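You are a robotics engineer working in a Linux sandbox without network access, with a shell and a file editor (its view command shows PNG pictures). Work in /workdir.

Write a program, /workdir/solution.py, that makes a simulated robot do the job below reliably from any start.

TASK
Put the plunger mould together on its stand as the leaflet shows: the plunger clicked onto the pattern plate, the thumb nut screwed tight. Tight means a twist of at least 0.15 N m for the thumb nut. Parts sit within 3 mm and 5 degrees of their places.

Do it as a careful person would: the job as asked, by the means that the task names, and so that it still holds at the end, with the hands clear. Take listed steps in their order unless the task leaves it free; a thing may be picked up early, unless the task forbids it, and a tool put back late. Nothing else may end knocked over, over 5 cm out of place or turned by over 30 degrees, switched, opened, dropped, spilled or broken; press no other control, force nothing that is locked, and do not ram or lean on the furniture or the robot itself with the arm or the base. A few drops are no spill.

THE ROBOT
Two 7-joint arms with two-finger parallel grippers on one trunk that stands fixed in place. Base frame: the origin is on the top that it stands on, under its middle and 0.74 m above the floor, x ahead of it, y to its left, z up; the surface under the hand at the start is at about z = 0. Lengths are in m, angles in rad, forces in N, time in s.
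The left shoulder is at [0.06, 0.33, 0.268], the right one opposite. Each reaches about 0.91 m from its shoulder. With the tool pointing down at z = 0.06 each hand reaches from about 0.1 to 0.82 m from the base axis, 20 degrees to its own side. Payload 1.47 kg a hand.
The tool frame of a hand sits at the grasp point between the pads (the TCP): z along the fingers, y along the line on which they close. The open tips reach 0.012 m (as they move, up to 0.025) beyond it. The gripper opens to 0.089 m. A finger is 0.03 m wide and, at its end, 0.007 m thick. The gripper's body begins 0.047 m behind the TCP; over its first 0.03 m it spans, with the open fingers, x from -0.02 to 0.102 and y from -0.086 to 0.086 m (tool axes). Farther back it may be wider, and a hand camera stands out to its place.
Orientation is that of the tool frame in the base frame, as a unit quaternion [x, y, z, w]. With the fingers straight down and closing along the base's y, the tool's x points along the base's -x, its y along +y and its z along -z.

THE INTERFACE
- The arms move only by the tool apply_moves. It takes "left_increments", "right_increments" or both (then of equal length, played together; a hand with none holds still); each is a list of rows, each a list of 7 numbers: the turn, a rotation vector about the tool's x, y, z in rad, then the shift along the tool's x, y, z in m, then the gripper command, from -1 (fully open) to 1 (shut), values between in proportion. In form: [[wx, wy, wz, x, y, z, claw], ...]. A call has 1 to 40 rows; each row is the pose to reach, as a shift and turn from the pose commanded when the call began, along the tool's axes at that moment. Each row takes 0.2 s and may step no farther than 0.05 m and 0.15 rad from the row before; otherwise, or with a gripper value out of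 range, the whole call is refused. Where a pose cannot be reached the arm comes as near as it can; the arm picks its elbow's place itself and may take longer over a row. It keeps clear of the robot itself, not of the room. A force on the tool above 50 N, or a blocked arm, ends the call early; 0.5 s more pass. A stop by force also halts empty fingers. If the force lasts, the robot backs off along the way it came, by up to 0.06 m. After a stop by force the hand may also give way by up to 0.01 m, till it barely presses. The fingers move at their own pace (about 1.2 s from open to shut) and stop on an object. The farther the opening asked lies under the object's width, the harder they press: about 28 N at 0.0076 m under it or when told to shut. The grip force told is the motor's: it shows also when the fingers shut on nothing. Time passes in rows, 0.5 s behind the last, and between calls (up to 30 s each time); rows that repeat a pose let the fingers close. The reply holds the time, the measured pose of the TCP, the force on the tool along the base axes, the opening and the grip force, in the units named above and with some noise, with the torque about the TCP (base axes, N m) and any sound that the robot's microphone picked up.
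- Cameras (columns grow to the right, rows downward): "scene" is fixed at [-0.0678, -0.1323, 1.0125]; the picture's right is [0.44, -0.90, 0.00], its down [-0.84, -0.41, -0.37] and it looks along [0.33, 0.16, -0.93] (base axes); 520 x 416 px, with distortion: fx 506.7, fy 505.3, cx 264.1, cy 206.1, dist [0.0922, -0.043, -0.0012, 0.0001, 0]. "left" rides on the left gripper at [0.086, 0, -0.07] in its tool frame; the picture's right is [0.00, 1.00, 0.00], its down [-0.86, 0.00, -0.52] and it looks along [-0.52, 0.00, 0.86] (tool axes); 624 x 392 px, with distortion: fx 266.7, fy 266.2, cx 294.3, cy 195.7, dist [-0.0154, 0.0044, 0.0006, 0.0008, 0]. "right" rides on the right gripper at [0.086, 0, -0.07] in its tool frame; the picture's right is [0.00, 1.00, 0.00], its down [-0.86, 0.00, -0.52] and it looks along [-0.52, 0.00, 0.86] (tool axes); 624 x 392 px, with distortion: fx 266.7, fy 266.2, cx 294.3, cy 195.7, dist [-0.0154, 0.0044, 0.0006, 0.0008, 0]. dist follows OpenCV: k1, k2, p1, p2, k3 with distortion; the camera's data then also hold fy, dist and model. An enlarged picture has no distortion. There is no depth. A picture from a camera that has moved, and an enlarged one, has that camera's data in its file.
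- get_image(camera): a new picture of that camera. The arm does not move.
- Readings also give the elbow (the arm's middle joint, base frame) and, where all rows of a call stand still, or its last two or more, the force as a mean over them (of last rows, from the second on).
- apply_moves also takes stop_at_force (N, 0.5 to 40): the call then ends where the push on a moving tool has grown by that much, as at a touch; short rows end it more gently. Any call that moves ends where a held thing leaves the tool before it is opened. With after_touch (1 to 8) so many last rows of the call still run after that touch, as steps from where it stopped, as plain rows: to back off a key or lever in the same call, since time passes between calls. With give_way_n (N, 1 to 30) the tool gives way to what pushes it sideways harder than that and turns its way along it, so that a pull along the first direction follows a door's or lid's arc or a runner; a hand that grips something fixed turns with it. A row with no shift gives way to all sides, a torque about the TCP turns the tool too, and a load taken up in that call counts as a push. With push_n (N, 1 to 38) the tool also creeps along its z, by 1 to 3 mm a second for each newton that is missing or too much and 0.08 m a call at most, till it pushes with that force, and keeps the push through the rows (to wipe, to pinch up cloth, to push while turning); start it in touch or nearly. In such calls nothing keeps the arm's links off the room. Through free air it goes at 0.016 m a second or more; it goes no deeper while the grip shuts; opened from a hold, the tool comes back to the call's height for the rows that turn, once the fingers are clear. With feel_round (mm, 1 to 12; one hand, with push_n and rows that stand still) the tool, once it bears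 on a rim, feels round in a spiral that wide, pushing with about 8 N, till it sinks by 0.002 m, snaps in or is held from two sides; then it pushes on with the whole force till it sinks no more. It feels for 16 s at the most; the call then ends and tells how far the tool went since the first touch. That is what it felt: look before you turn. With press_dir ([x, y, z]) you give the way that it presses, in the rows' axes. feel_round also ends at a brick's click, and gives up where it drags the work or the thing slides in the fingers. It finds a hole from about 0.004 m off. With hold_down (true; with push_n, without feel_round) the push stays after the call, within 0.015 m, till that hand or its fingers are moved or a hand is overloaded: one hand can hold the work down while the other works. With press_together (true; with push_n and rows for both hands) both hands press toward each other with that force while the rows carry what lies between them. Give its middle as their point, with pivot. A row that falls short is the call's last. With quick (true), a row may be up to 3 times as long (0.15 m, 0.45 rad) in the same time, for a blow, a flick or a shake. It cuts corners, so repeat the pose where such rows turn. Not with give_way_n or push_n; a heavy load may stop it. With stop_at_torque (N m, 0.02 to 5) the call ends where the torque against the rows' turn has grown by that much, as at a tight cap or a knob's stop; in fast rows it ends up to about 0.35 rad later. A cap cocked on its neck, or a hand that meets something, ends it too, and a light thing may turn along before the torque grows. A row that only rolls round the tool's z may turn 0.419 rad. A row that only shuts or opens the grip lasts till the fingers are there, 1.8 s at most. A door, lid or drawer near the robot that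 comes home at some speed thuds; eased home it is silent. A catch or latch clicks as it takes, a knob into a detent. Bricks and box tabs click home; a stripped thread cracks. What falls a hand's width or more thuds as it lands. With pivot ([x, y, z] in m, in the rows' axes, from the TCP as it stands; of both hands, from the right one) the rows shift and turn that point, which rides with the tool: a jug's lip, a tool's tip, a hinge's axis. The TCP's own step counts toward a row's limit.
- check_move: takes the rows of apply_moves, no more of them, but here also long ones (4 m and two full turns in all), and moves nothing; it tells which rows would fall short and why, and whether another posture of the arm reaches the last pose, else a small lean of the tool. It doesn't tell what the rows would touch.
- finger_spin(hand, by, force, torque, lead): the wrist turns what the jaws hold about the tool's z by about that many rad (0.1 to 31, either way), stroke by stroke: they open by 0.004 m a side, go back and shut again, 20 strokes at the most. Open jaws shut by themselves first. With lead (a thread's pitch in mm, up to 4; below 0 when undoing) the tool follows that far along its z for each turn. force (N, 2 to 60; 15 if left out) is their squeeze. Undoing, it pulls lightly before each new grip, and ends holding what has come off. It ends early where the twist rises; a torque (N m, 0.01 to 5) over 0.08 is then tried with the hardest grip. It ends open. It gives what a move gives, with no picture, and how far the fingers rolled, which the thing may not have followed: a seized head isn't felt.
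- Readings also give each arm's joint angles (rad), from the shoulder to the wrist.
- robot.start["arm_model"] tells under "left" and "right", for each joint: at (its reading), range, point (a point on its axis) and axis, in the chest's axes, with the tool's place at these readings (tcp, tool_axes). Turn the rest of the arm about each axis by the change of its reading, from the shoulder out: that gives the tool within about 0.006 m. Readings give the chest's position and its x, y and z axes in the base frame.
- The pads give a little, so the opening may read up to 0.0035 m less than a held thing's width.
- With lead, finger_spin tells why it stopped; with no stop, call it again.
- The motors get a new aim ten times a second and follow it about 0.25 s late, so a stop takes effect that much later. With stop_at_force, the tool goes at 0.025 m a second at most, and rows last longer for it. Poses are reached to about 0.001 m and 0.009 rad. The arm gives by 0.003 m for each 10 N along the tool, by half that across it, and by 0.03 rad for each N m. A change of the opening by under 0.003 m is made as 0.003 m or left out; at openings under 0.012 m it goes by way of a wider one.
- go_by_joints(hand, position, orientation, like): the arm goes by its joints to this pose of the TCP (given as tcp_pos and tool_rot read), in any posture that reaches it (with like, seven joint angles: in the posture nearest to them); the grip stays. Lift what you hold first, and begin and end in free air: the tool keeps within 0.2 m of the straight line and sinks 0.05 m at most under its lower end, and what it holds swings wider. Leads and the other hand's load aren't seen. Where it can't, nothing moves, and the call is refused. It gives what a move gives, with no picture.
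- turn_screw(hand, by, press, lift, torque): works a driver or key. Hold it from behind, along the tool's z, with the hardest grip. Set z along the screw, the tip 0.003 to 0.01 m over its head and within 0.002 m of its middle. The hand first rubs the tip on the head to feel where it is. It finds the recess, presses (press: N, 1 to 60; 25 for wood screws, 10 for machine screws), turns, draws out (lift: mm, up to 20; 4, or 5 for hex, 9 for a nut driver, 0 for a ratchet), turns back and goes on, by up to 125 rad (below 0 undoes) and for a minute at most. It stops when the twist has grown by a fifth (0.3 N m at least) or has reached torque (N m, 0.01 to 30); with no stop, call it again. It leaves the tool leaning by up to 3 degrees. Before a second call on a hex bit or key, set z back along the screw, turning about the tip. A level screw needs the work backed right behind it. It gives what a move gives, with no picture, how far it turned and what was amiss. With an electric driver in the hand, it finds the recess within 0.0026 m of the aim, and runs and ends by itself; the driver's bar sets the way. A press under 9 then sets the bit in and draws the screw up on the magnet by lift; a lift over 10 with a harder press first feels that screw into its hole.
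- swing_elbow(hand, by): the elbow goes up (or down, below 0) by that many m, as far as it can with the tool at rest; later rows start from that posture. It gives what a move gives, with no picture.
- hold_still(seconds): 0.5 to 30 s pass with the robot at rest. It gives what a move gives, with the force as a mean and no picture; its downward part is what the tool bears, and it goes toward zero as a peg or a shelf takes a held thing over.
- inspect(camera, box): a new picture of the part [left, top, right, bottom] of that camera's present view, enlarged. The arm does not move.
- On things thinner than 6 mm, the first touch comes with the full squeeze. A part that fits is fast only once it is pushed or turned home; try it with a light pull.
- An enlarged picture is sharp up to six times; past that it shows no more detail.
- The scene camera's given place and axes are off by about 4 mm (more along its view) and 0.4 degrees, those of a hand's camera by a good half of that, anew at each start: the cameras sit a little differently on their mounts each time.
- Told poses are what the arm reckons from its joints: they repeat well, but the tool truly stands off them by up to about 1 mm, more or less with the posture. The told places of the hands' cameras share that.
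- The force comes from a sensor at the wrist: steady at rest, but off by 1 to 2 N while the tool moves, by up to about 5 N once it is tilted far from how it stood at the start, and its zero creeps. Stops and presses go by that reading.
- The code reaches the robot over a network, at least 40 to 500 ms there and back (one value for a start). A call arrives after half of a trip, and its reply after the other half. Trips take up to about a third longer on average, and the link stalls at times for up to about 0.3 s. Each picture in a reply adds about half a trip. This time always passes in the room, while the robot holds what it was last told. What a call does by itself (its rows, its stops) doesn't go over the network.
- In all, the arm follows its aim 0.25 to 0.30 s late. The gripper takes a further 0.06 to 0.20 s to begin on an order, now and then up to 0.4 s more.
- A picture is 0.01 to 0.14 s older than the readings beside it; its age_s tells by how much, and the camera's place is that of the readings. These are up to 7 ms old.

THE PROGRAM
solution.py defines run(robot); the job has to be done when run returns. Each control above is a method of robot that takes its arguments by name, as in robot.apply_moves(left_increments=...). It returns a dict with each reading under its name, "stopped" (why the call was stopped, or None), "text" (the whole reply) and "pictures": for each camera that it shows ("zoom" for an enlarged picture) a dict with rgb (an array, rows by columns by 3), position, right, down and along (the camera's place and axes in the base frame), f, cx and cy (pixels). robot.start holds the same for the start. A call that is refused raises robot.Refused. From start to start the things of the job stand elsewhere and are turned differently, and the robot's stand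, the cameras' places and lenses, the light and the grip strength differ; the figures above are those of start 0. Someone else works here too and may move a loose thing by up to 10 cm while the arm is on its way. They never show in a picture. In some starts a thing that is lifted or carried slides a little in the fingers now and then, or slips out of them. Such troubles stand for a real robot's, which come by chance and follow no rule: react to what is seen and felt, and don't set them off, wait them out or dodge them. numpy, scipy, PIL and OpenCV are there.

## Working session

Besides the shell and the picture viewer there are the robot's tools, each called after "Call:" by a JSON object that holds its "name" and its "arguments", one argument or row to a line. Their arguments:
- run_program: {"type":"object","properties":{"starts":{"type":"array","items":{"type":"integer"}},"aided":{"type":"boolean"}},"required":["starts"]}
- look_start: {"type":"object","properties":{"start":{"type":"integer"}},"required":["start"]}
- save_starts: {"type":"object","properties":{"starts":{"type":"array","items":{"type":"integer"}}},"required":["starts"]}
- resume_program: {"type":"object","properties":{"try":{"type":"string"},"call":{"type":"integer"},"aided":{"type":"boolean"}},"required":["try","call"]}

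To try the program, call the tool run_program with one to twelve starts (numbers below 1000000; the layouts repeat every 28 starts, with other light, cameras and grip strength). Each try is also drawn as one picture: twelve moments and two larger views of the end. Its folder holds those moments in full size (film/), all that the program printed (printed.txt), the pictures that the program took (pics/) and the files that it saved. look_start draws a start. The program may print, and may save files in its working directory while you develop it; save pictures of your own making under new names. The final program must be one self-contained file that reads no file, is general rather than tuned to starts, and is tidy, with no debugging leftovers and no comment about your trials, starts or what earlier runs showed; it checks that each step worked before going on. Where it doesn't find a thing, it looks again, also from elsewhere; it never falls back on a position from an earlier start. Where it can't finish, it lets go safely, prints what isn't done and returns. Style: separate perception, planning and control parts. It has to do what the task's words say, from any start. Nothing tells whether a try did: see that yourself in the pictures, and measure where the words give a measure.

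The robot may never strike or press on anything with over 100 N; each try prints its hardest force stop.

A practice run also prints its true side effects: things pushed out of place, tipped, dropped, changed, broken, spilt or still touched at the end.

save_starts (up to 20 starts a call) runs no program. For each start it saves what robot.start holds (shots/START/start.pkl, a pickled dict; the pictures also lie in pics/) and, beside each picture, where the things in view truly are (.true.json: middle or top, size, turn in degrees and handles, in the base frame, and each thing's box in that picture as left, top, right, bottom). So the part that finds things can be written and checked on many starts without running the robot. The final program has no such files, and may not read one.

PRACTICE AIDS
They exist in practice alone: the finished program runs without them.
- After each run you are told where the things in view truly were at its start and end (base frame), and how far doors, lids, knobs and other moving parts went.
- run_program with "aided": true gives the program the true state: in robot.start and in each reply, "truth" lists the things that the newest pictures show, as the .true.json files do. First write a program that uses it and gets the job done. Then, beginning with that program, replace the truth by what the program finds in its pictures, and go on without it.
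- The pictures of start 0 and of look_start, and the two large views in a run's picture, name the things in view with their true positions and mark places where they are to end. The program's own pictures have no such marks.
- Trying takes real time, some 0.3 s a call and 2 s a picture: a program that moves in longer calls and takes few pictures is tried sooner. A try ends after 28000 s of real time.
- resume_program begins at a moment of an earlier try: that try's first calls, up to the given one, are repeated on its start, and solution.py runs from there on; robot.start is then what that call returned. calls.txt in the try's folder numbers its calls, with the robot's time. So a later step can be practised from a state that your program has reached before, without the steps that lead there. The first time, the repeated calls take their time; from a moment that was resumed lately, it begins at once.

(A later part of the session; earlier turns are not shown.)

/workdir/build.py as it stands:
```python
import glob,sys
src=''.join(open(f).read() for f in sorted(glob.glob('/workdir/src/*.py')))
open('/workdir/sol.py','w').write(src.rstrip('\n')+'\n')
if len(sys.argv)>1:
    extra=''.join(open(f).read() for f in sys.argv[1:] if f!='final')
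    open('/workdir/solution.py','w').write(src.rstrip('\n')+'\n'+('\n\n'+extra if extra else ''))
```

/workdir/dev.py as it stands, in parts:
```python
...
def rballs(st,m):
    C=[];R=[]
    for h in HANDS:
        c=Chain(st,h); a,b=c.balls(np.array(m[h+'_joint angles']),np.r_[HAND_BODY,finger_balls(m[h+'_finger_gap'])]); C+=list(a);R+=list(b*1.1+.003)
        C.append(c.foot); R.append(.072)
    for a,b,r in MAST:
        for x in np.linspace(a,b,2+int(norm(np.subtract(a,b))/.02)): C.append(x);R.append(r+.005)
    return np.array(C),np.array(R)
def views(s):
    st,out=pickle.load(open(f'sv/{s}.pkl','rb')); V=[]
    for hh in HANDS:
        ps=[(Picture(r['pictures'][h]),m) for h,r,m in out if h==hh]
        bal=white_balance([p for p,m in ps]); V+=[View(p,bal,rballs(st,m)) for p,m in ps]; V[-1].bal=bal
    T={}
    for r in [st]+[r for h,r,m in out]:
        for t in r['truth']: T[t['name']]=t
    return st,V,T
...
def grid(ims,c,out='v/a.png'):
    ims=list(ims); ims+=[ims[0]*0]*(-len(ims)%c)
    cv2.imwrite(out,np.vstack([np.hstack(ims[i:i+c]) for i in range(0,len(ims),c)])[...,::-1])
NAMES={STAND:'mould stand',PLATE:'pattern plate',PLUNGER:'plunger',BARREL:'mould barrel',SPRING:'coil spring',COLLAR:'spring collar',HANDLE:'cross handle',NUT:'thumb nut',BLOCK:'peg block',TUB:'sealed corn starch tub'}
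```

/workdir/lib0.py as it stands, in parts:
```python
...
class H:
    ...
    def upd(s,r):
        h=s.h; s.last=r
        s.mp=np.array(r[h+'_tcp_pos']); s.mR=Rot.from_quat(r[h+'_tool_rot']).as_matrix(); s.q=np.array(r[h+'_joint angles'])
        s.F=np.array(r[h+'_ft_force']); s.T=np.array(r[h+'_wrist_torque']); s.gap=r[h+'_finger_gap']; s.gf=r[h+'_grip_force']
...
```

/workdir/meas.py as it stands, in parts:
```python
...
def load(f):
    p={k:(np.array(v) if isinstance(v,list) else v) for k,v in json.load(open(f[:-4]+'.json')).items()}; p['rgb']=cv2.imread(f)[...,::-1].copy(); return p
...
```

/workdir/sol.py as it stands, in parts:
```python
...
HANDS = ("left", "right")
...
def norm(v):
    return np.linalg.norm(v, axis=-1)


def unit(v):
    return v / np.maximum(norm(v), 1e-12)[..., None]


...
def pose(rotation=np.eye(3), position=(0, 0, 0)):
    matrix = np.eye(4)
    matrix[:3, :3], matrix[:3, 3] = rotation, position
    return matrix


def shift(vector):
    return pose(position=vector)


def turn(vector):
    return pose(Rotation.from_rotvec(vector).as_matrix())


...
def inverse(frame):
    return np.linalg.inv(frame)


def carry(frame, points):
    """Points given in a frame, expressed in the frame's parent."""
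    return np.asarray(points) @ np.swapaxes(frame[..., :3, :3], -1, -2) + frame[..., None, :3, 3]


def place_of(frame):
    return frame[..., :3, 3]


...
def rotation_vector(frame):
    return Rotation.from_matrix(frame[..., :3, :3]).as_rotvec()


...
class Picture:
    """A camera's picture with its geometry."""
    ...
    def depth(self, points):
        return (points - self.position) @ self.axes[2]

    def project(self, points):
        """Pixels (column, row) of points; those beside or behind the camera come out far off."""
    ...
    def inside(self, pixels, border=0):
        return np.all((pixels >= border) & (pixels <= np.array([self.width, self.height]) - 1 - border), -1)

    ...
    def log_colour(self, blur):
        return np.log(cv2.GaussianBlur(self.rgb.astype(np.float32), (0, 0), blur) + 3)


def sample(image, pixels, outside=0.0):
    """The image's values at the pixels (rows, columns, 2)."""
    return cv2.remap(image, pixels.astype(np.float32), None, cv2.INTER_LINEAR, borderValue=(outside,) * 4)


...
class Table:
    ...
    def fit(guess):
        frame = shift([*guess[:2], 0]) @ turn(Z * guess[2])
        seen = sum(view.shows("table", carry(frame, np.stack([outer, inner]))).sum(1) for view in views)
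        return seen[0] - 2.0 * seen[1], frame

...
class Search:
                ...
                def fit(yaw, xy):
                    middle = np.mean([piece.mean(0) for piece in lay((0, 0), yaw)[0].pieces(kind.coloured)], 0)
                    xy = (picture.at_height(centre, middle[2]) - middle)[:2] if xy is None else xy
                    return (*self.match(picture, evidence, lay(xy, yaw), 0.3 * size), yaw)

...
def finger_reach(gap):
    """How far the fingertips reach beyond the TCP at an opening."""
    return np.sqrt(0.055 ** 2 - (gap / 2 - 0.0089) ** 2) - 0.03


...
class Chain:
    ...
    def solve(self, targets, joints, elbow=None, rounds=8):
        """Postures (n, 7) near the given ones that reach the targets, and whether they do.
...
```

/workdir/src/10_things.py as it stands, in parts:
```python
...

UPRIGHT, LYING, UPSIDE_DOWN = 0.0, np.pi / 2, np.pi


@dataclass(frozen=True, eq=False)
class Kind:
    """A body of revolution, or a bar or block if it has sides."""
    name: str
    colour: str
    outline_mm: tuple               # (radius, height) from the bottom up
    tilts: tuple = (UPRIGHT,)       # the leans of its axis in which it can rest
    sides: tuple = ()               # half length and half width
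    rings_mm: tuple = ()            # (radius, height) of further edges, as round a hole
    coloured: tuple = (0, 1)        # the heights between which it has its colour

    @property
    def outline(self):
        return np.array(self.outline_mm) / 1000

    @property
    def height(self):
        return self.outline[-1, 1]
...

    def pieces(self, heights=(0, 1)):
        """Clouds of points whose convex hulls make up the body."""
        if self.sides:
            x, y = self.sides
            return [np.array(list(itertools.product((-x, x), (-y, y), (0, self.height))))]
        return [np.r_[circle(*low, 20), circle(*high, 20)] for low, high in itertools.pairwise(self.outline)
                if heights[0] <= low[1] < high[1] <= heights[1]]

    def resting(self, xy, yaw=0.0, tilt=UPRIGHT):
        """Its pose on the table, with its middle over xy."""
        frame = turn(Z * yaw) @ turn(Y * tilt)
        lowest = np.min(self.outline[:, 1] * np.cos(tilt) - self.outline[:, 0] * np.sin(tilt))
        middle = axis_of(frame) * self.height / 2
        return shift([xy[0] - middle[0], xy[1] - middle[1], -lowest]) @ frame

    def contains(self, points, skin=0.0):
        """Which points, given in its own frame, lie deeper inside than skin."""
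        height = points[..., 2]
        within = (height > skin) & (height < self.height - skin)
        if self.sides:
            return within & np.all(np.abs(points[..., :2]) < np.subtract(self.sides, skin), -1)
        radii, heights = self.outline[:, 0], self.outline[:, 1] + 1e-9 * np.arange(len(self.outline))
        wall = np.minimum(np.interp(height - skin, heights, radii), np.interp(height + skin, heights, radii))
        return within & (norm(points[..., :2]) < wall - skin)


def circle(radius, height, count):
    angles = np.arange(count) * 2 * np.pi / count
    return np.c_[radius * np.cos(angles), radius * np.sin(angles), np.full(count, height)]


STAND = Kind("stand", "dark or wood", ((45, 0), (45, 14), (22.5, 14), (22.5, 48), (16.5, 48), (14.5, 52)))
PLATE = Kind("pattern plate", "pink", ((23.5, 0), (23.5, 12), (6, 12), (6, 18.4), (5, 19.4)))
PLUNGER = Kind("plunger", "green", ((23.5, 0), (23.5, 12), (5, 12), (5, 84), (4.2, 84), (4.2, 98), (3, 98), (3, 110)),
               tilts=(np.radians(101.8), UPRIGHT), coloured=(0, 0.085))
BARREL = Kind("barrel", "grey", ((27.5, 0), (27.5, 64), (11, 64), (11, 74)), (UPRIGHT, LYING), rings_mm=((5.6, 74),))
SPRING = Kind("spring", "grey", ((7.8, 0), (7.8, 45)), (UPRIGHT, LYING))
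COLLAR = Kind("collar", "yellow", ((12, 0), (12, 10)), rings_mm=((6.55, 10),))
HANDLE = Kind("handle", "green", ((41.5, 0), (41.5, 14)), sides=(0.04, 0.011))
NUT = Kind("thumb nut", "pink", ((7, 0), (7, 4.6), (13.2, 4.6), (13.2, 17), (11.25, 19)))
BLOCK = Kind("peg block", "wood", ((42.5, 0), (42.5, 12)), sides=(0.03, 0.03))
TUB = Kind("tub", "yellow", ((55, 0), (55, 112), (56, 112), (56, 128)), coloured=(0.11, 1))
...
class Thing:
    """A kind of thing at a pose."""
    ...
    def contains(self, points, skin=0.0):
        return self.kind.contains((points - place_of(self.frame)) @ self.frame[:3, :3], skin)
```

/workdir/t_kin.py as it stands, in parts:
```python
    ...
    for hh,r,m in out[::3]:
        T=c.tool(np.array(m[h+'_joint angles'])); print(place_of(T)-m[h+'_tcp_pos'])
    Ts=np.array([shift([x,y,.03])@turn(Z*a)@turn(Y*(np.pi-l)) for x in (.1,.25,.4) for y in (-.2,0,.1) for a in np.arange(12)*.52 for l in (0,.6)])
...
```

View /workdir/v/a.png

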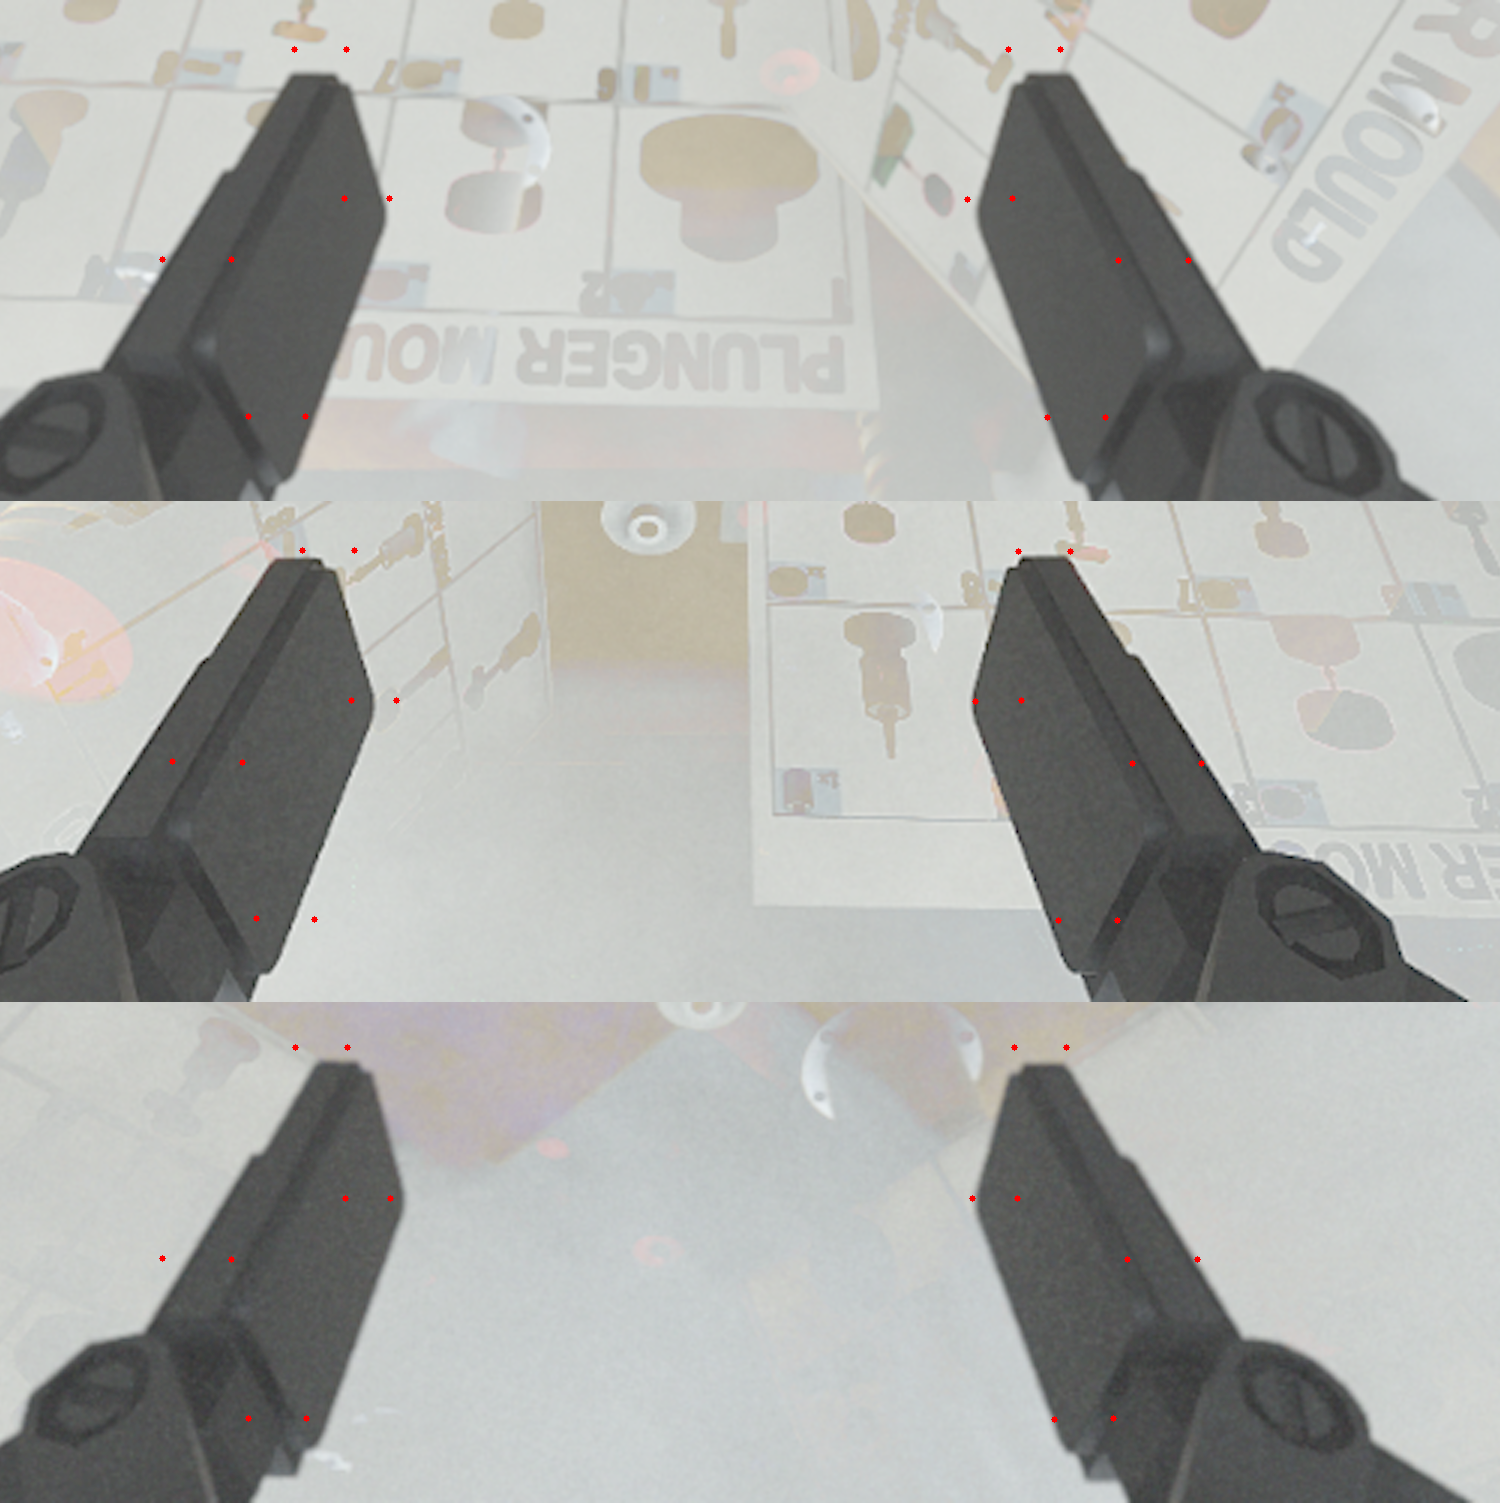

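```bash
cd /workdir; cat > src/25_fit.py <<'E'

# =============================================================================
# Perception: measuring close up, by fitting edges
# =============================================================================

def along_polygon(corners, spacing=0.0012):
    """Points on a closed polygon's sides, and the sides' directions."""
    sides = [(np.linspace(a, b, 2 * int(np.clip(norm(b - a) / spacing, 1, 30)) + 1)[1::2], unit(b - a))
             for a, b in zip(corners, np.roll(corners, -1, 0))]
    return np.concatenate([points for points, _ in sides]), np.concatenate([way + 0 * points for points, way in sides])


def edges_of(thing, eye):
    """Points on a thing's edges and on its outline from the eye, with the edges' directions."""
    kind = thing.kind
    eye = (eye - place_of(thing.frame)) @ thing.frame[:3, :3]
    rings = [kind.ring(*corner) for corner in kind.outline]
    polygons = [ring for ring, corner in zip(rings, kind.outline_mm) if corner not in kind.blunt_mm] + kind.holes()
    for (low, high), corner in zip(itertools.pairwise(rings), kind.outline_mm):
        if high[0, 2] - low[0, 2] > 0.005 and corner not in kind.blunt_mm:
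            aside = np.arctan2(np.cross(eye, low - eye)[:, 2], -(low - eye)[:, :2] @ eye[:2])
            polygons += [np.array([low[i], high[i]]) for i in (range(4) if kind.sides else (aside.argmin(), aside.argmax()))]
    found = [along_polygon(polygon) if len(polygon) > 2 else [half[:len(half) // 2] for half in along_polygon(polygon)]
             for polygon in polygons]
    points, ways = (np.concatenate(column) for column in zip(*found))
    return carry(thing.frame, points), ways @ thing.frame[:3, :3].T


def unobstructed(points, eye, things):
    """Which points the eye sees past the things."""
    rays = points[:, None] + unit(eye - points)[:, None] * np.r_[0.0005, 0.001, np.arange(0.002, 0.15, 0.002)][:, None]
    return ~np.any([thing.contains(rays, 0.00015).any(1) for thing in things] + [points[:, 2] < -0.004], 0)


def finger_blocks(tool, gap):
    """The fingers as things, a little oversize."""
    finger = Kind("finger", "", ((20, 0), (20, 70)), sides=(0.017, 0.008))
    return [Thing(finger, tool @ shift([0, side * (gap / 2 + 0.0072), finger_reach(gap) - 0.069])) for side in (-1, 1)]


class Slopes:
    """How fast a picture's colours change, across any direction."""

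    def __init__(self, picture, coils=0):
        """With coils, their pitch in pixels, a wire coil is first filled in to a solid body."""
        self.picture = picture
        colour = picture.log_colour(0.9)
        channels = np.dstack([colour.mean(-1), colour[..., 0] - colour[..., 1], colour[..., 2] - colour[..., 1]])
        if coils:
            busy = np.hypot(*np.gradient(channels[..., 0]))
            disc = cv2.getStructuringElement(cv2.MORPH_ELLIPSE, (int(coils) | 1,) * 2)
            filled = cv2.morphologyEx(np.minimum(busy / 0.03, 1), cv2.MORPH_CLOSE, disc)
            filled = cv2.morphologyEx(filled, cv2.MORPH_OPEN, disc)
            channels = np.dstack([cv2.GaussianBlur(filled, (0, 0), 1.2) * 0.4] * 3)
        self.down, self.right = (np.ascontiguousarray(slope) for slope in np.gradient(channels, axis=(0, 1)))

    def across(self, pixels, normals):
        """The slope at pixels (n, k, 2) along their normals (n, 2)."""
        return norm(sample(self.right, pixels) * normals[:, None, :1] + sample(self.down, pixels) * normals[:, None, 1:])

    def lay(self, points, ways):
        """The pixels of edge points, and the edges' normals there."""
        pixels = self.picture.project(points)
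        return pixels, unit(self.picture.project(points + 1e-4 * ways) - pixels)[:, ::-1] * (1, -1)

    def best_slide(self, points, ways, reach):
        """The shift in pixels, up to reach, that lays most points on edges, and how well."""
        pixels, normals = self.lay(points, ways)
        best = np.zeros(2)
        for span, step, stride in ((reach, 2, max(1, len(points) // 150)), (2, 1, 1)):
            slides = best + np.array(list(itertools.product(np.arange(-(span // step), span // step + 1) * step, repeat=2)))
            slope = self.across(pixels[::stride, None] + slides, normals[::stride])
            merit = (slope ** 2 / (slope ** 2 + 0.02 ** 2)).mean(0)
            best = slides[merit.argmax()]
        return merit.max(), best

    def nearest(self, pixels, normals, reach):
        """For each point, how far along its normal the likeliest edge lies, and that edge's slope."""
        offsets = np.arange(-2 * reach, 2 * reach + 0.1, 0.5)
        slope = self.across(pixels[:, None] + offsets[:, None] * normals[:, None], normals)
        before, here, after = slope[:, :-2], slope[:, 1:-1], slope[:, 2:]
        merit = (here >= before) * (here > after) * here / (here + 0.02) * np.exp(-0.5 * (offsets[1:-1] / reach) ** 2)
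        peak = np.arange(len(pixels)), merit.argmax(1)
        fraction = 0.5 * (before - after)[peak] / np.minimum((before - 2 * here + after)[peak], -1e-9)
        return offsets[1:-1][peak[1]] + 0.5 * np.clip(fraction, -1, 1), here[peak] * (merit[peak] > 0)


def fit_edges(slopes, model, pivot, doubts, reach, turns=(np.zeros(3),)):
    """The motion that lays a model on a picture's edges, and the share of its edges that are then found.

    The model gives its visible edge points for a motion. The pivot is a frame, and doubts says how far the model
    may have shifted along (m) and turned about (rad) its axes. The search covers reach (m) and the given turns.
    """
    picture = slopes.picture
    reach = int(reach * picture.focal[0] / picture.depth(place_of(pivot))) + 1

    def motion(state):
        return pivot @ shift(state[:3]) @ turn(state[3:]) @ inverse(pivot)

    def visible(state, border):
        points, ways = model(motion(state))
        keep = picture.inside(picture.project(points), border) & (norm(np.cross(ways, unit(points - picture.position))) > 0.1)
        return points[keep], ways[keep]

    def refined(state, start, points, normals, offsets, weights):
        here = picture.project(points)
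        back = carry(inverse(motion(state)), points)
        rates = np.array([np.sum((picture.project(carry(motion(state + step), back)) - here) * normals, 1) / 1e-5
                          for step in 1e-5 * np.eye(6)]).T
        weights = weights * min(1.0, 60 / max(weights.sum(), 1))
        prior = 1 / np.maximum(doubts, 1e-6) ** 2
        return state + np.linalg.solve(rates.T * weights @ rates + np.diag(prior), rates.T * weights @ offsets - prior * (state - start))

    tries = []
    for start in (np.r_[0, 0, 0, vector] for vector in turns):
        points, ways = visible(start, 0)
        if len(points) > 15:
            tries.append((*slopes.best_slide(points, ways, reach), start, points, ways))
    if not tries:
        return np.eye(4), 0.0
    _, slide, start, points, ways = max(tries, key=lambda found: found[0])
    normals = slopes.lay(points, ways)[1]
    state = refined(start, start, points, normals, normals @ slide, np.ones(len(points)))
    for window in (4, 3, 3, 2, 1.5, 1.5):
        points, ways = visible(state, 4)
        if len(points) < 15:
            return np.eye(4), 0.0
        pixels, normals = slopes.lay(points, ways)
        offsets, slope = slopes.nearest(pixels, normals, window)
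        weights = slope ** 2 / (slope ** 2 + 0.012 ** 2) / (1 + (offsets / (0.6 * window)) ** 2)
        state = refined(state, start, points, normals, offsets, weights)
    return motion(state), np.mean((np.abs(offsets) < 1.6) & (slope > 0.008))


def measure(picture, things, blockers, pivot, doubts, reach, turns=(np.zeros(3),)):
    """The motion that brings things, as one body, to where a close picture shows them; and how well they fit."""
    def model(motion):
        moved = [thing.moved(motion) for thing in things]
        points, ways = (np.concatenate(column) for column in zip(*(edges_of(thing, picture.position) for thing in moved)))
        keep = unobstructed(points, picture.position, moved + blockers)
        return points[keep], ways[keep]

    coils = 0.0032 * picture.focal[0] / picture.depth(things[0].middle) if things[0].kind is SPRING else 0
    return fit_edges(Slopes(picture, coils), model, pivot, np.asarray(doubts), reach, turns)

E
python - <<'E'
s=open('/workdir/src/10_things.py').read()
s=s.replace('''    rings_mm: tuple = ()            # (radius, height) of further edges, as round a hole
''','''    hole_mm: float = 0              # half the width of the hole in its top
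    blunt_mm: tuple = ()            # corners of the outline that show no edge, nor does the wall above them
    lobes: int = 0                  # round its widest part
''')
s=s.replace('''    def pieces(self, heights=(0, 1)):
        """Clouds''','''    def ring(self, radius, height):
        """The corners of its cross-section at a corner of the outline."""
        if self.sides:
            return np.array([(x * self.sides[0], y * self.sides[1], height) for x, y in SQUARE])
        points = circle(radius, height, int(np.clip(radius * 6000, 24, 96)))
        if self.lobes and radius == self.radius:
            points[:, :2] *= 1 - LOBE_DEPTH / radius * np.sin(self.lobes / 2 * np.arctan2(points[:, 1:2], points[:, :1])) ** 2
        return points

    def holes(self):
        half = self.hole_mm / 1000
        square = np.array([(x * half, y * half, self.height) for x, y in SQUARE])
        return [square if self.sides else circle(half, self.height, 32)] if half else []

    def pieces(self, heights=(0, 1)):
        """Clouds''')
s=s.replace('''            x, y = self.sides
            return [np.array(list(itertools.product((-x, x), (-y, y), (0, self.height))))]''','''            return [np.r_[self.ring(0, 0), self.ring(0, self.height)]]''')
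s=s.replace("UPRIGHT, LYING, UPSIDE_DOWN = 0.0, np.pi / 2, np.pi\n","UPRIGHT, LYING, UPSIDE_DOWN = 0.0, np.pi / 2, np.pi\nSQUARE = ((1, 1), (-1, 1), (-1, -1), (1, -1))\nLOBE_DEPTH = 0.001\n")
s=s.replace("rings_mm=((5.6, 74),)","hole_mm=5.6").replace("rings_mm=((6.55, 10),)","hole_mm=6.55").replace("sides=(0.04, 0.011))","sides=(0.04, 0.011), hole_mm=4.05)")
s=s.replace("(4.2, 84), (4.2, 98), (3, 98), (3, 110)),","(3.4, 84), (3.4, 98), (3, 98), (3, 110)),").replace("coloured=(0, 0.085))","blunt_mm=((3.4, 84), (3.4, 98)), coloured=(0, 0.085))")
s=s.replace("((7, 0), (7, 4.6), (13.2, 4.6), (13.2, 17), (11.25, 19)))","((7, 0), (7, 4.6), (13.5, 4.6), (13.5, 17), (11.25, 19)), lobes=8)")
s=s.replace("wall < wall","wall").replace("return within & (norm(points[..., :2]) < wall - skin)","return within & (norm(points[..., :2]) < wall - skin - LOBE_DEPTH * bool(self.lobes))")
s=s.replace('BLOCK = Kind(','SHANK = Kind("square shank", "grey", ((5, 0), (5, 14)), sides=(0.0035, 0.0035))\nBLOCK = Kind(')
open('/workdir/src/10_things.py','w').write(s)
E
python build.py; cat >> dev.py <<'E'
import json
def loadpic(f):
    p=json.load(open(f[:-4]+'.json')); p['rgb']=cv2.imread(f)[...,::-1].copy(); return p
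def drawfit(pic,things,blockers=(),k=1.5,col=(255,0,0),im=None):
    if im is None: im=cv2.resize(pic.rgb,None,fx=k,fy=k,interpolation=cv2.INTER_CUBIC)
    for t in things:
        P,_=edges_of(t,pic.position); P=P[unobstructed(P,pic.position,list(things)+list(blockers))]
        for u in (pic.project(P)+.5)*k-.5:
            if abs(u).max()<4000: cv2.circle(im,tuple(np.round(u*8).astype(int)),8,col,-1,cv2.LINE_AA,3)
    return im
E
cat > t_fit.py <<'E'
from dev import *
st=pickle.load(open('shots/0/start.pkl','rb'))
TR={t['name']:t for t in pickle.load(open('sv/0.pkl','rb'))[0]['truth']}
print(TR['plunger'])
ims=[]
for n,k in (('013',STAND),('019',COLLAR),('025',HANDLE),('038',SPRING),('032',SPRING),('050',NUT),('044',NUT),('062',BARREL),('075',PLATE),('081',PLUNGER),('090',PLUNGER),('056',BARREL)):
    pic=Picture(loadpic(f'runs/005_start0/pics/{n}_zoom.png')); t=TR[NAMES[k]]
    th=Thing(k,k.resting(t['centre'],np.radians(t['yaw']+(90 if k is PLUNGER else 0)),k.tilts[0])); t0=time.time()
    turns=[Z*a for a in np.radians(np.arange(-20,25,7.5) if k is NUT else [-4,-2,0,2,4] if k in (HANDLE,PLUNGER) else [0])]
    M,q=measure(pic,[th],[],shift(th.middle),[.005,.005,.004,0,0,.1],.005,turns)
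    f=th.moved(M); print(n,k.name,(f.middle-th.middle)*1000,np.degrees(rotation_vector(M)[2]).round(1),round(q,2),round(time.time()-t0,2),'f',pic.focal[0],'cam',pic.position-th.middle)
    ims.append(cv2.resize(drawfit(pic,[f],k=1.0),(624,392)))
grid(ims,3)
E
python t_fit.py
```

```text
{'name': 'plunger', 'centre': [0.146, 0.2, 0.014], 'size': [0.047, 0.047, 0.11], 'yaw': -114.0, 'tilt': 102, 'foot_top_z': [-0.023, 0.051]}
013 stand [-0.142  0.876 -0.096] -0.6 0.79 0.13 f 771.6 cam [0.175 0.    0.134]
019 collar [-0.381  0.88   1.088] -0.4 1.0 0.09 f 1721.7 cam [ 0.085 -0.     0.135]
025 handle [ 0.43   1.374 -0.706] 0.6 0.98 0.06 f 678.3 cam [ 0.085 -0.     0.133]
038 spring [ 0.314 -2.818  0.93 ] 5.6 0.59 0.06 f 1487.3 cam [ 0.    -0.176  0.128]
032 spring [ 0.929 -2.685  2.267] -5.9 0.62 0.06 f 1064.2 cam [ 0.    -0.085  0.128]
050 thumb nut [-0.164  0.037  0.277] 8.2 0.66 0.27 f 2184.0 cam [ 0.    -0.185  0.13 ]
044 thumb nut [ 0.526 -0.402 -0.48 ] 9.5 0.59 0.25 f 1751.6 cam [-0.001 -0.086  0.161]
062 barrel [ 0.579 -0.305  0.796] -2.1 0.93 0.09 f 877.1 cam [-0.    -0.185  0.133]
075 pattern plate [0.618 0.151 0.971] 0.6 0.84 0.09 f 1422.6 cam [0.185 0.    0.121]
081 plunger [ 0.202  1.434 -1.114] -0.5 0.72 0.13 f 628.1 cam [ 0.07  -0.051  0.175]
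090 plunger [-0.661  3.897 -0.93 ] -0.6 0.68 0.12 f 736.9 cam [ 0.041 -0.139  0.176]
056 barrel [ 1.204 -0.405  0.841] -0.4 0.97 0.09 f 644.1 cam [-0.001 -0.086  0.143]
```

View /workdir/v/a.png

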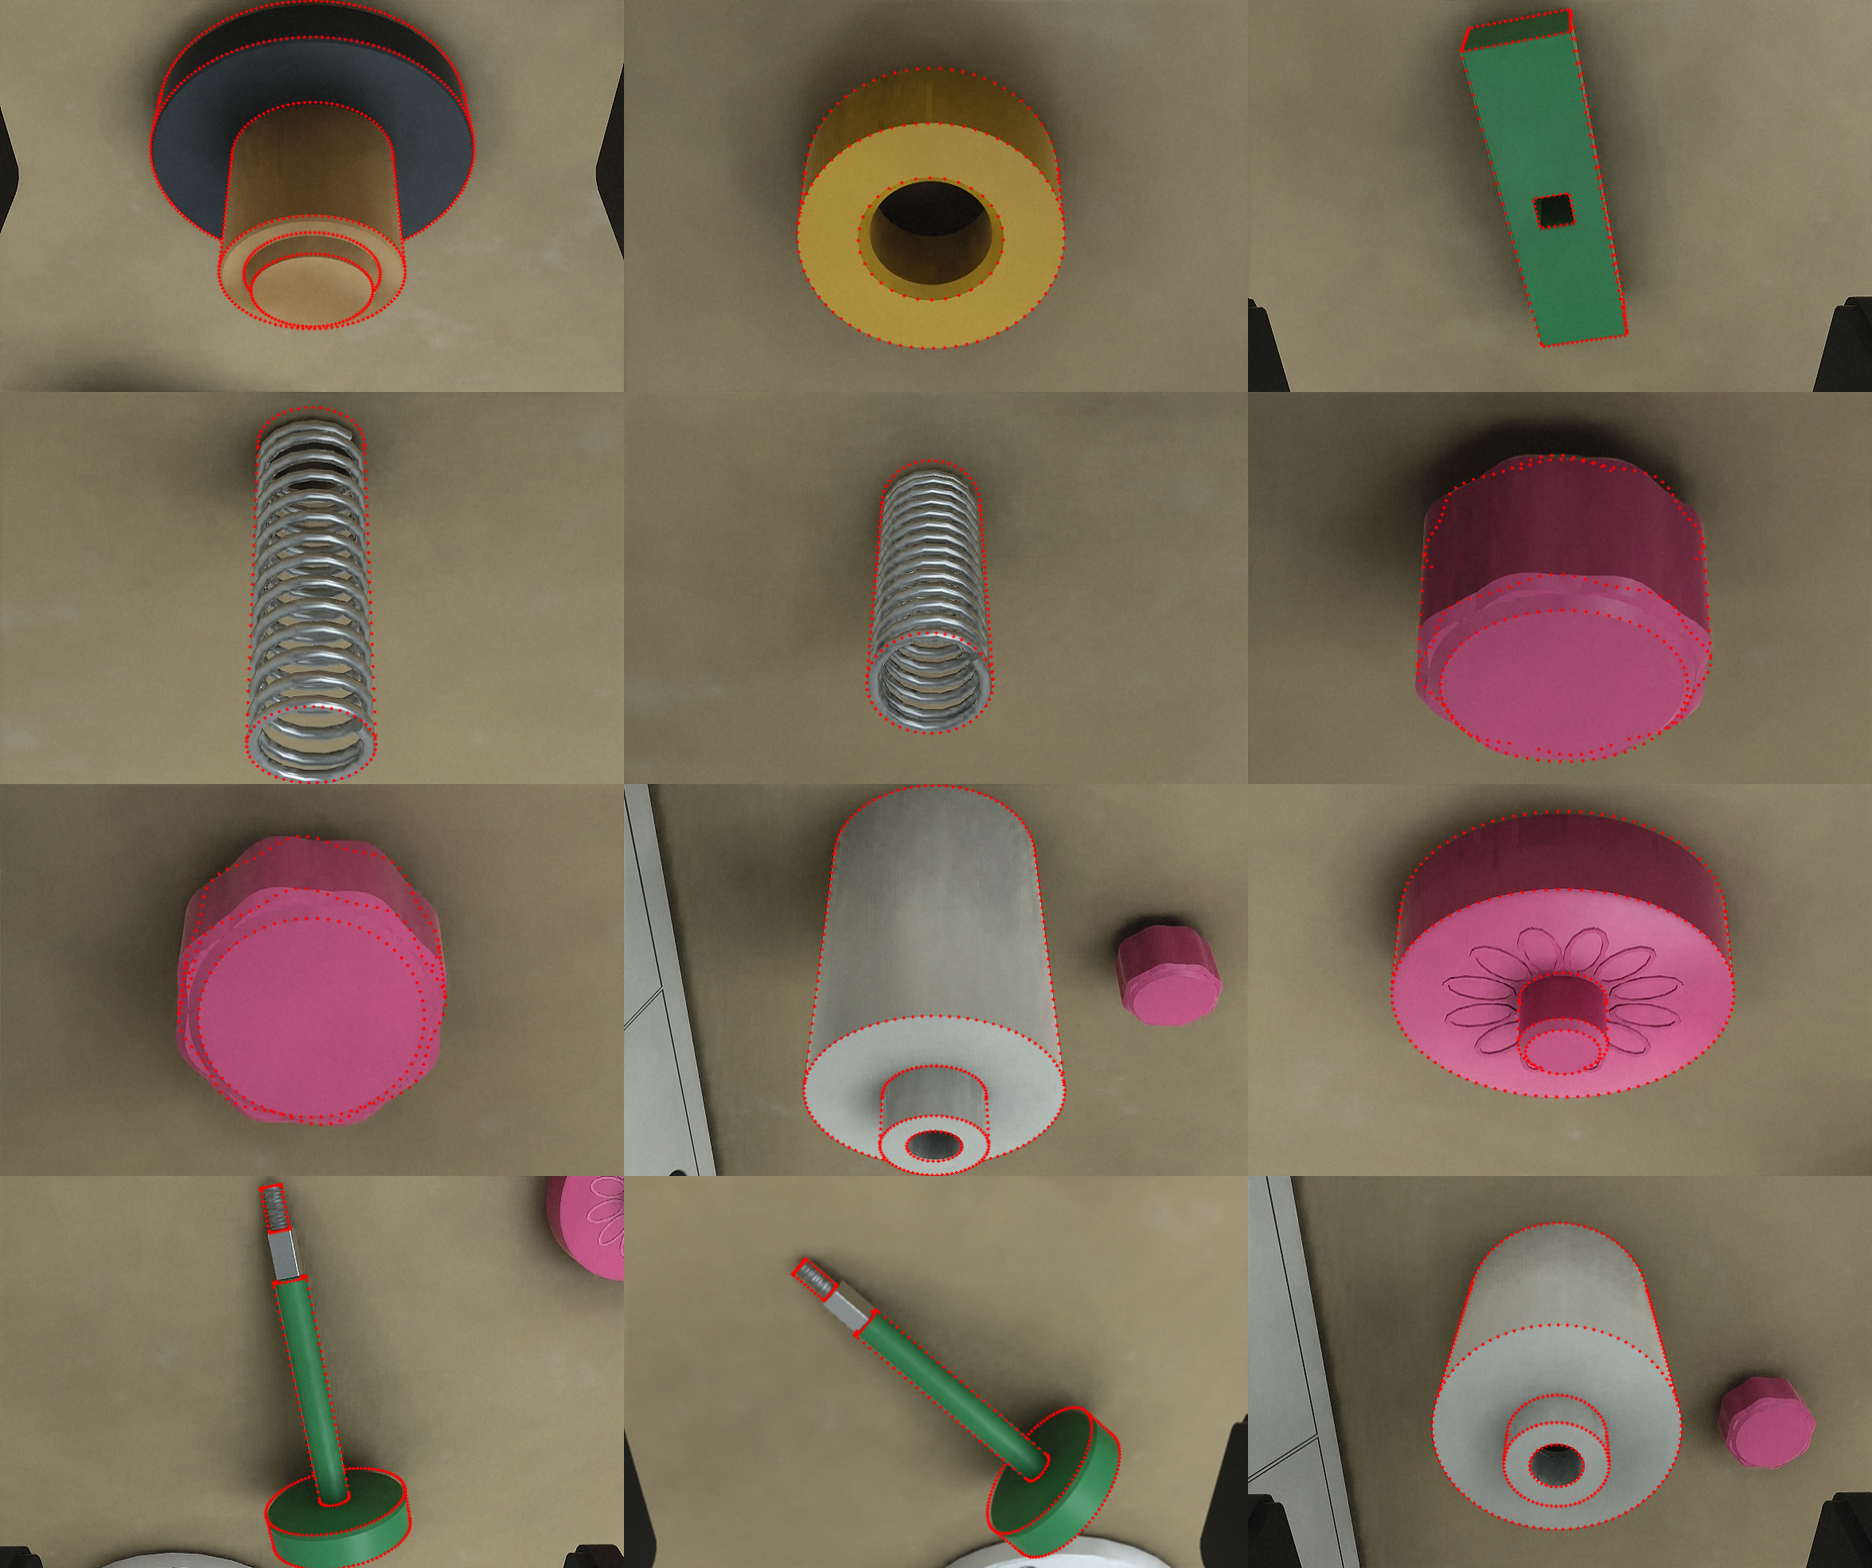

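```bash
cd /workdir; cat > t_fing.py <<'E'
from dev import *
from scipy.optimize import least_squares
cams=[]
for s in list(range(28))+[31]:
    st,out=pickle.load(open(f'sv/{s}.pkl','rb'))
    for hh in HANDS:
        T=pose(Rotation.from_quat(st[hh+'_tool_rot']).as_matrix(),st[hh+'_tcp_pos']); d=dict(st['pictures'][hh]); Ti=inverse(T)
        d['position']=carry(Ti,[d['position']])[0]
        for k in ('right','down','along'): d[k]=Ti[:3,:3]@d[k]
        d['rgb']=np.max([r['pictures'][h]['rgb'] for h,r,m in out if h==hh],0)
        cams.append((s,hh,d,np.mean([m[hh+'_finger_gap'] for h,r,m in out])))
P=np.array([np.r_[d['position'],d['down'],d['right'],d['f'],d['cx'],g] for s,h,d,g in cams]); print(np.array2string(np.c_[P.mean(0),P.std(0)].T,precision=5))
# lines: end, end (x,y-g/2,z) mm
L=np.array([[(14,2.5,11),(14,6,11)],[(10,0,11),(-11,0,11)],[(-14,0,7),(-14,0,-16)],[(14,7,9),(14,7,0)]],float)/1000
def pts(L,g):
    p=np.concatenate([np.linspace(a,b,12) for a,b in L])+[0,g/2,0]; w=np.repeat(unit(L[:,1]-L[:,0]),12,0)
    return np.r_[p,p*[1,-1,1]],np.r_[w,w*[1,-1,1]]
SL=[Slopes(Picture(d)) for s,h,d,g in cams]
for it in range(5):
    Ts=[];R=[];Q=[]
    for (s,h,d,g),sl in zip(cams,SL):
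        p,w=pts(L,g)
        M,q=fit_edges(sl,lambda m:(carry(m,p),w@m[:3,:3].T),shift([0,0,.012]),np.array([.004,.004,.004,.004,.004,.004]),.007)
        Ts.append(np.r_[carry(M,[[0,0,.012]])[0]-[0,0,.012],rotation_vector(M)]); Q.append(q)
        px,n=sl.lay(carry(M,p),w); R.append(sl.nearest(px,n,2)[0])
    Ts=np.array(Ts);R=np.array(R); r=np.median(R,0); r=(r[:48]-r[48:])/2
    print(it,'mean',Ts.mean(0)*1000,'sd',Ts.std(0)*1000,'q',np.min(Q),np.mean(Q),'res',np.abs(r).max(),R.std(0).mean())
    sl=SL[0]; L=L+Ts.mean(0)[:3]*[1,0,1]
    for i in range(4):
        k=np.polyfit(np.linspace(0,1,12),r[i*12:i*12+12],1)
        for j in (0,1):
            e=np.array([[0,0,1],[0,1,0],[0,1,0],[0,1,0]][i],float); p=L[i,j]+[0,.0444,0]
            px,n=sl.lay(p[None],unit(L[i,1]-L[i,0])[None]); rate=(sl.picture.project(p+1e-4*e)-px[0])@n[0]/1e-4
            L[i,j]+=e*np.polyval(k,j)/rate
print((L*1000).round(2).tolist()); print(Ts[:4]*1000)
E
python t_fing.py
```

```text
[[  0.08566   0.00004  -0.06992  -0.85587   0.00001  -0.51719  -0.00001   1.        0.00005 266.7     294.3       0.0888 ]
 [  0.00057   0.00068   0.00019   0.00051   0.00093   0.00083   0.00096   0.        0.00104   0.        0.        0.00008]]
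0 mean [ 0.836 -0.209  0.068  0.229  1.088 -0.057] sd [1.95  1.618 1.762 1.909 0.507 2.082] q 0.6041666666666666 0.9342672413793104 res 1.0924900312171142 0.6369333357310798
1 mean [ 0.016 -0.269  0.025  0.096  0.171  0.013] sd [1.914 1.74  1.771 2.541 0.605 2.379] q 0.5625 0.9355244252873562 res 0.115935343043127 0.616910194853479
2 mean [-0.026 -0.261  0.001  0.249 -0.009 -0.112] sd [1.89  1.726 1.779 2.36  0.627 2.303] q 0.5520833333333334 0.9353448275862069 res 0.03663998849229601 0.6269022224001755
3 mean [ 0.024 -0.267  0.019  0.046 -0.008  0.043] sd [1.918 1.744 1.757 2.611 0.604 2.367] q 0.5520833333333334 0.9360632183908046 res 0.029096247060441192 0.6228899799400246
4 mean [-0.024 -0.258 -0.009  0.302 -0.031 -0.156] sd [1.886 1.717 1.782 2.466 0.622 2.388] q 0.5520833333333334 0.9376795977011495 res 0.0368665216340127 0.621597676719461
[[[14.83, 2.5, 11.02], [14.83, 6.0, 11.08]], [[10.83, -0.05, 11.1], [-10.17, -0.02, 11.1]], [[-13.17, -0.43, 7.1], [-13.17, -0.48, -15.9]], [[14.83, 7.21, 9.1], [14.83, 7.23, 0.1]]]
[[-1.45   0.452 -1.802  1.253 -0.425 -0.892]
 [ 0.998 -1.772 -1.32   1.018  0.596 -0.86 ]
 [-3.175  1.697  0.92  -1.005 -0.353  1.741]
 [ 2.237  1.195 -1.057 -1.024 -0.811  1.076]]
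```

```bash
cd /workdir; cat >> t_fing.py <<'E'
print(R.std(0).round(2)); print(np.sqrt((R**2).mean(1)).round(2))
for s in (0,5):
  st,out=pickle.load(open(f'sv/{s}.pkl','rb'))
  for hh in HANDS:
    for r,m in [(st,st)]+[(r,m) for h,r,m in out if h==hh]:
        T=pose(Rotation.from_quat(m[hh+'_tool_rot']).as_matrix(),m[hh+'_tcp_pos']); d=r['pictures'][hh]
        print(s,hh,carry(inverse(T),[d['position']])[0]*1000,T[:3,:3].T@d['right']*1000,T[:3,:3].T@d['down']*1000,m[hh+'_tool_rot'],d['position'],d['age_s'])
E
python t_fing.py | tail -30
```

```text
[[[14.83, 2.5, 11.02], [14.83, 6.0, 11.08]], [[10.83, -0.05, 11.1], [-10.17, -0.02, 11.1]], [[-13.17, -0.43, 7.1], [-13.17, -0.48, -15.9]], [[14.83, 7.21, 9.1], [14.83, 7.23, 0.1]]]
[[-1.45   0.452 -1.802  1.253 -0.425 -0.892]
 [ 0.998 -1.772 -1.32   1.018  0.596 -0.86 ]
 [-3.175  1.697  0.92  -1.005 -0.353  1.741]
 [ 2.237  1.195 -1.057 -1.024 -0.811  1.076]]
[0.42 0.64 0.76 0.78 0.53 0.53 0.57 0.45 0.35 0.48 0.88 0.74 0.48 0.75 0.46 0.8  0.94 0.47 0.64 0.73 0.95 0.62 0.66 0.56 0.88 0.99 0.96 0.64 0.79 0.84 0.71 0.72 0.75 0.67 0.68 0.68 0.61 0.55 0.51
 0.29 0.3  0.36 0.45 0.36 0.38 0.29 0.29 0.39 0.72 0.7  0.91 1.   0.83 0.65 0.64 0.52 0.58 0.74 0.67 0.65 0.63 0.81 0.54 0.58 0.36 0.63 0.76 0.55 0.54 0.48 0.58 0.87 0.68 0.74 0.78 1.04 0.96 0.74
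 0.89 0.62 0.67 0.82 0.72 0.62 0.39 0.78 0.39 0.36 0.32 0.31 0.32 0.36 0.39 0.5  0.67 0.41]
[0.2  0.19 0.17 0.22 0.12 0.3  0.17 0.16 0.34 1.16 1.47 0.93 1.02 0.19 1.57 0.1  0.33 0.15 0.12 0.23 0.97 0.16 1.03 1.58 0.13 1.09 0.15 0.22 1.07 1.02 0.15 0.13 0.14 0.19 0.17 0.13 0.11 1.46 1.44
 0.13 0.2  1.33 0.14 0.17 0.21 1.29 0.12 0.17 0.13 0.13 0.19 0.16 0.43 0.25 0.15 0.17 0.13 0.12]
0 left [ 86.3   0.9 -70. ] [   0.5 1000.     0.3] [-855.8    0.6 -517.3] [0.0, 1.0, 0.0, 0.0] [0.344 0.17  0.372] 0.104
0 left [ 86.    1.  -70.2] [   0.1 1000.     0.3] [-855.8    0.2 -517.4] [0.0, 1.0, 0.0, 0.0] [0.344 0.17  0.43 ] 0.097
0 left [ 84.5     0.739 -70.239] [ -1.928 999.999   0.201] [-856.363   -1.62  -516.38 ] [0.708, -0.706, -0.001, -0.001] [0.43  0.085 0.429] 0.077
0 left [ 85.163  -0.559 -70.07 ] [ -2.5   999.998   0.101] [-856.432   -2.124 -516.188] [1.0, 0.002, -0.001, 0.0] [0.516 0.171 0.43 ] 0.082
0 left [ 86.599  -0.401 -69.878] [  -1.298 1000.002   -0.787] [-855.669   -1.469 -517.613] [0.707, 0.707, 0.001, 0.0] [0.43  0.257 0.43 ] 0.089
0 right [ 85.761   0.104 -69.672] [  -1.198 1000.005    0.098] [-855.94    -1.057 -516.992] [-0.002, 1.0, -0.001, 0.001] [ 0.331 -0.201  0.339] 0.083
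0 right [ 85.861  -0.168 -69.971] [   0.203 1000.006    0.698] [-855.94     0.553 -517.193] [-0.001, 1.0, -0.001, 0.001] [ 0.331 -0.201  0.43 ] 0.087
0 right [ 85.806  -0.096 -69.944] [  -2.077 1000.02    -2.177] [-855.364   -2.872 -518.186] [0.705, 0.71, 0.0, 0.002] [ 0.416 -0.115  0.43 ] 0.087
0 right [ 85.381  -0.23  -69.859] [   0.904 1000.004   -0.892] [-855.739    0.286 -517.427] [1.0, 0.001, 0.002, 0.0] [ 0.502 -0.201  0.43 ] 0.082
0 right [ 85.6     0.223 -70.001] [   2.187 1000.008    0.073] [-856.205    1.929 -516.709] [0.708, -0.707, 0.001, -0.001] [ 0.416 -0.286  0.43 ] 0.082
5 left [ 86.701  -0.266 -69.899] [   0.9   1000.005   -0.2  ] [-855.304    0.653 -518.004] [-0.001, 1.0, -0.001, 0.0] [ 0.376 -0.004  0.395] 0.105
5 left [ 86.801  -0.566 -69.999] [   0.3   1000.003   -0.7  ] [-855.303    0.053 -518.103] [-0.001, 1.0, -0.001, 0.0] [ 0.376 -0.004  0.43 ] 0.121
5 left [ 86.296   1.143 -69.977] [   0.672 1000.006    0.317] [-855.974    0.708 -517.009] [0.708, -0.706, 0.0, 0.001] [ 0.462 -0.089  0.43 ] 0.09
5 left [ 84.459   0.578 -69.868] [  -0.402 1000.009   -0.203] [-856.537   -0.39  -516.186] [1.0, 0.002, -0.001, 0.001] [ 0.548 -0.003  0.429] 0.104
5 left [ 85.306  -1.16  -70.145] [   0.966 1000.012   -0.478] [-855.571    0.55  -517.679] [0.706, 0.708, 0.0, 0.002] [0.462 0.083 0.429] 0.113
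5 right [ 85.5  -0.1 -69.7] [   0.5 1000.     0.6] [-855.5    0.7 -517.8] [0.0, 1.0, 0.0, 0.0] [ 0.187 -0.415  0.385] 0.093
5 right [ 85.8  -0.1 -69.8] [   0.3 1000.     0.6] [-855.5    0.6 -517.9] [0.0, 1.0, 0.0, 0.0] [ 0.187 -0.415  0.43 ] 0.105
5 right [ 85.602   0.1   -70.042] [  -0.499 1000.       0.301] [-857.161   -0.3   -515.077] [-0.707, 0.707, 0.001, 0.001] [ 0.273 -0.501  0.43 ] 0.108
5 right [ 85.8   0.1 -69.9] [   0.3 1000.    -1. ] [-856.2   -0.4 -516.6] [1.0, 0.0, 0.0, 0.0] [ 0.359 -0.416  0.43 ] 0.101
5 right [ 85.598   0.299 -69.937] [  -0.396 1000.001   -0.287] [-855.007   -0.369 -518.634] [0.707, 0.707, 0.002, -0.001] [ 0.273 -0.33   0.43 ] 0.112
```

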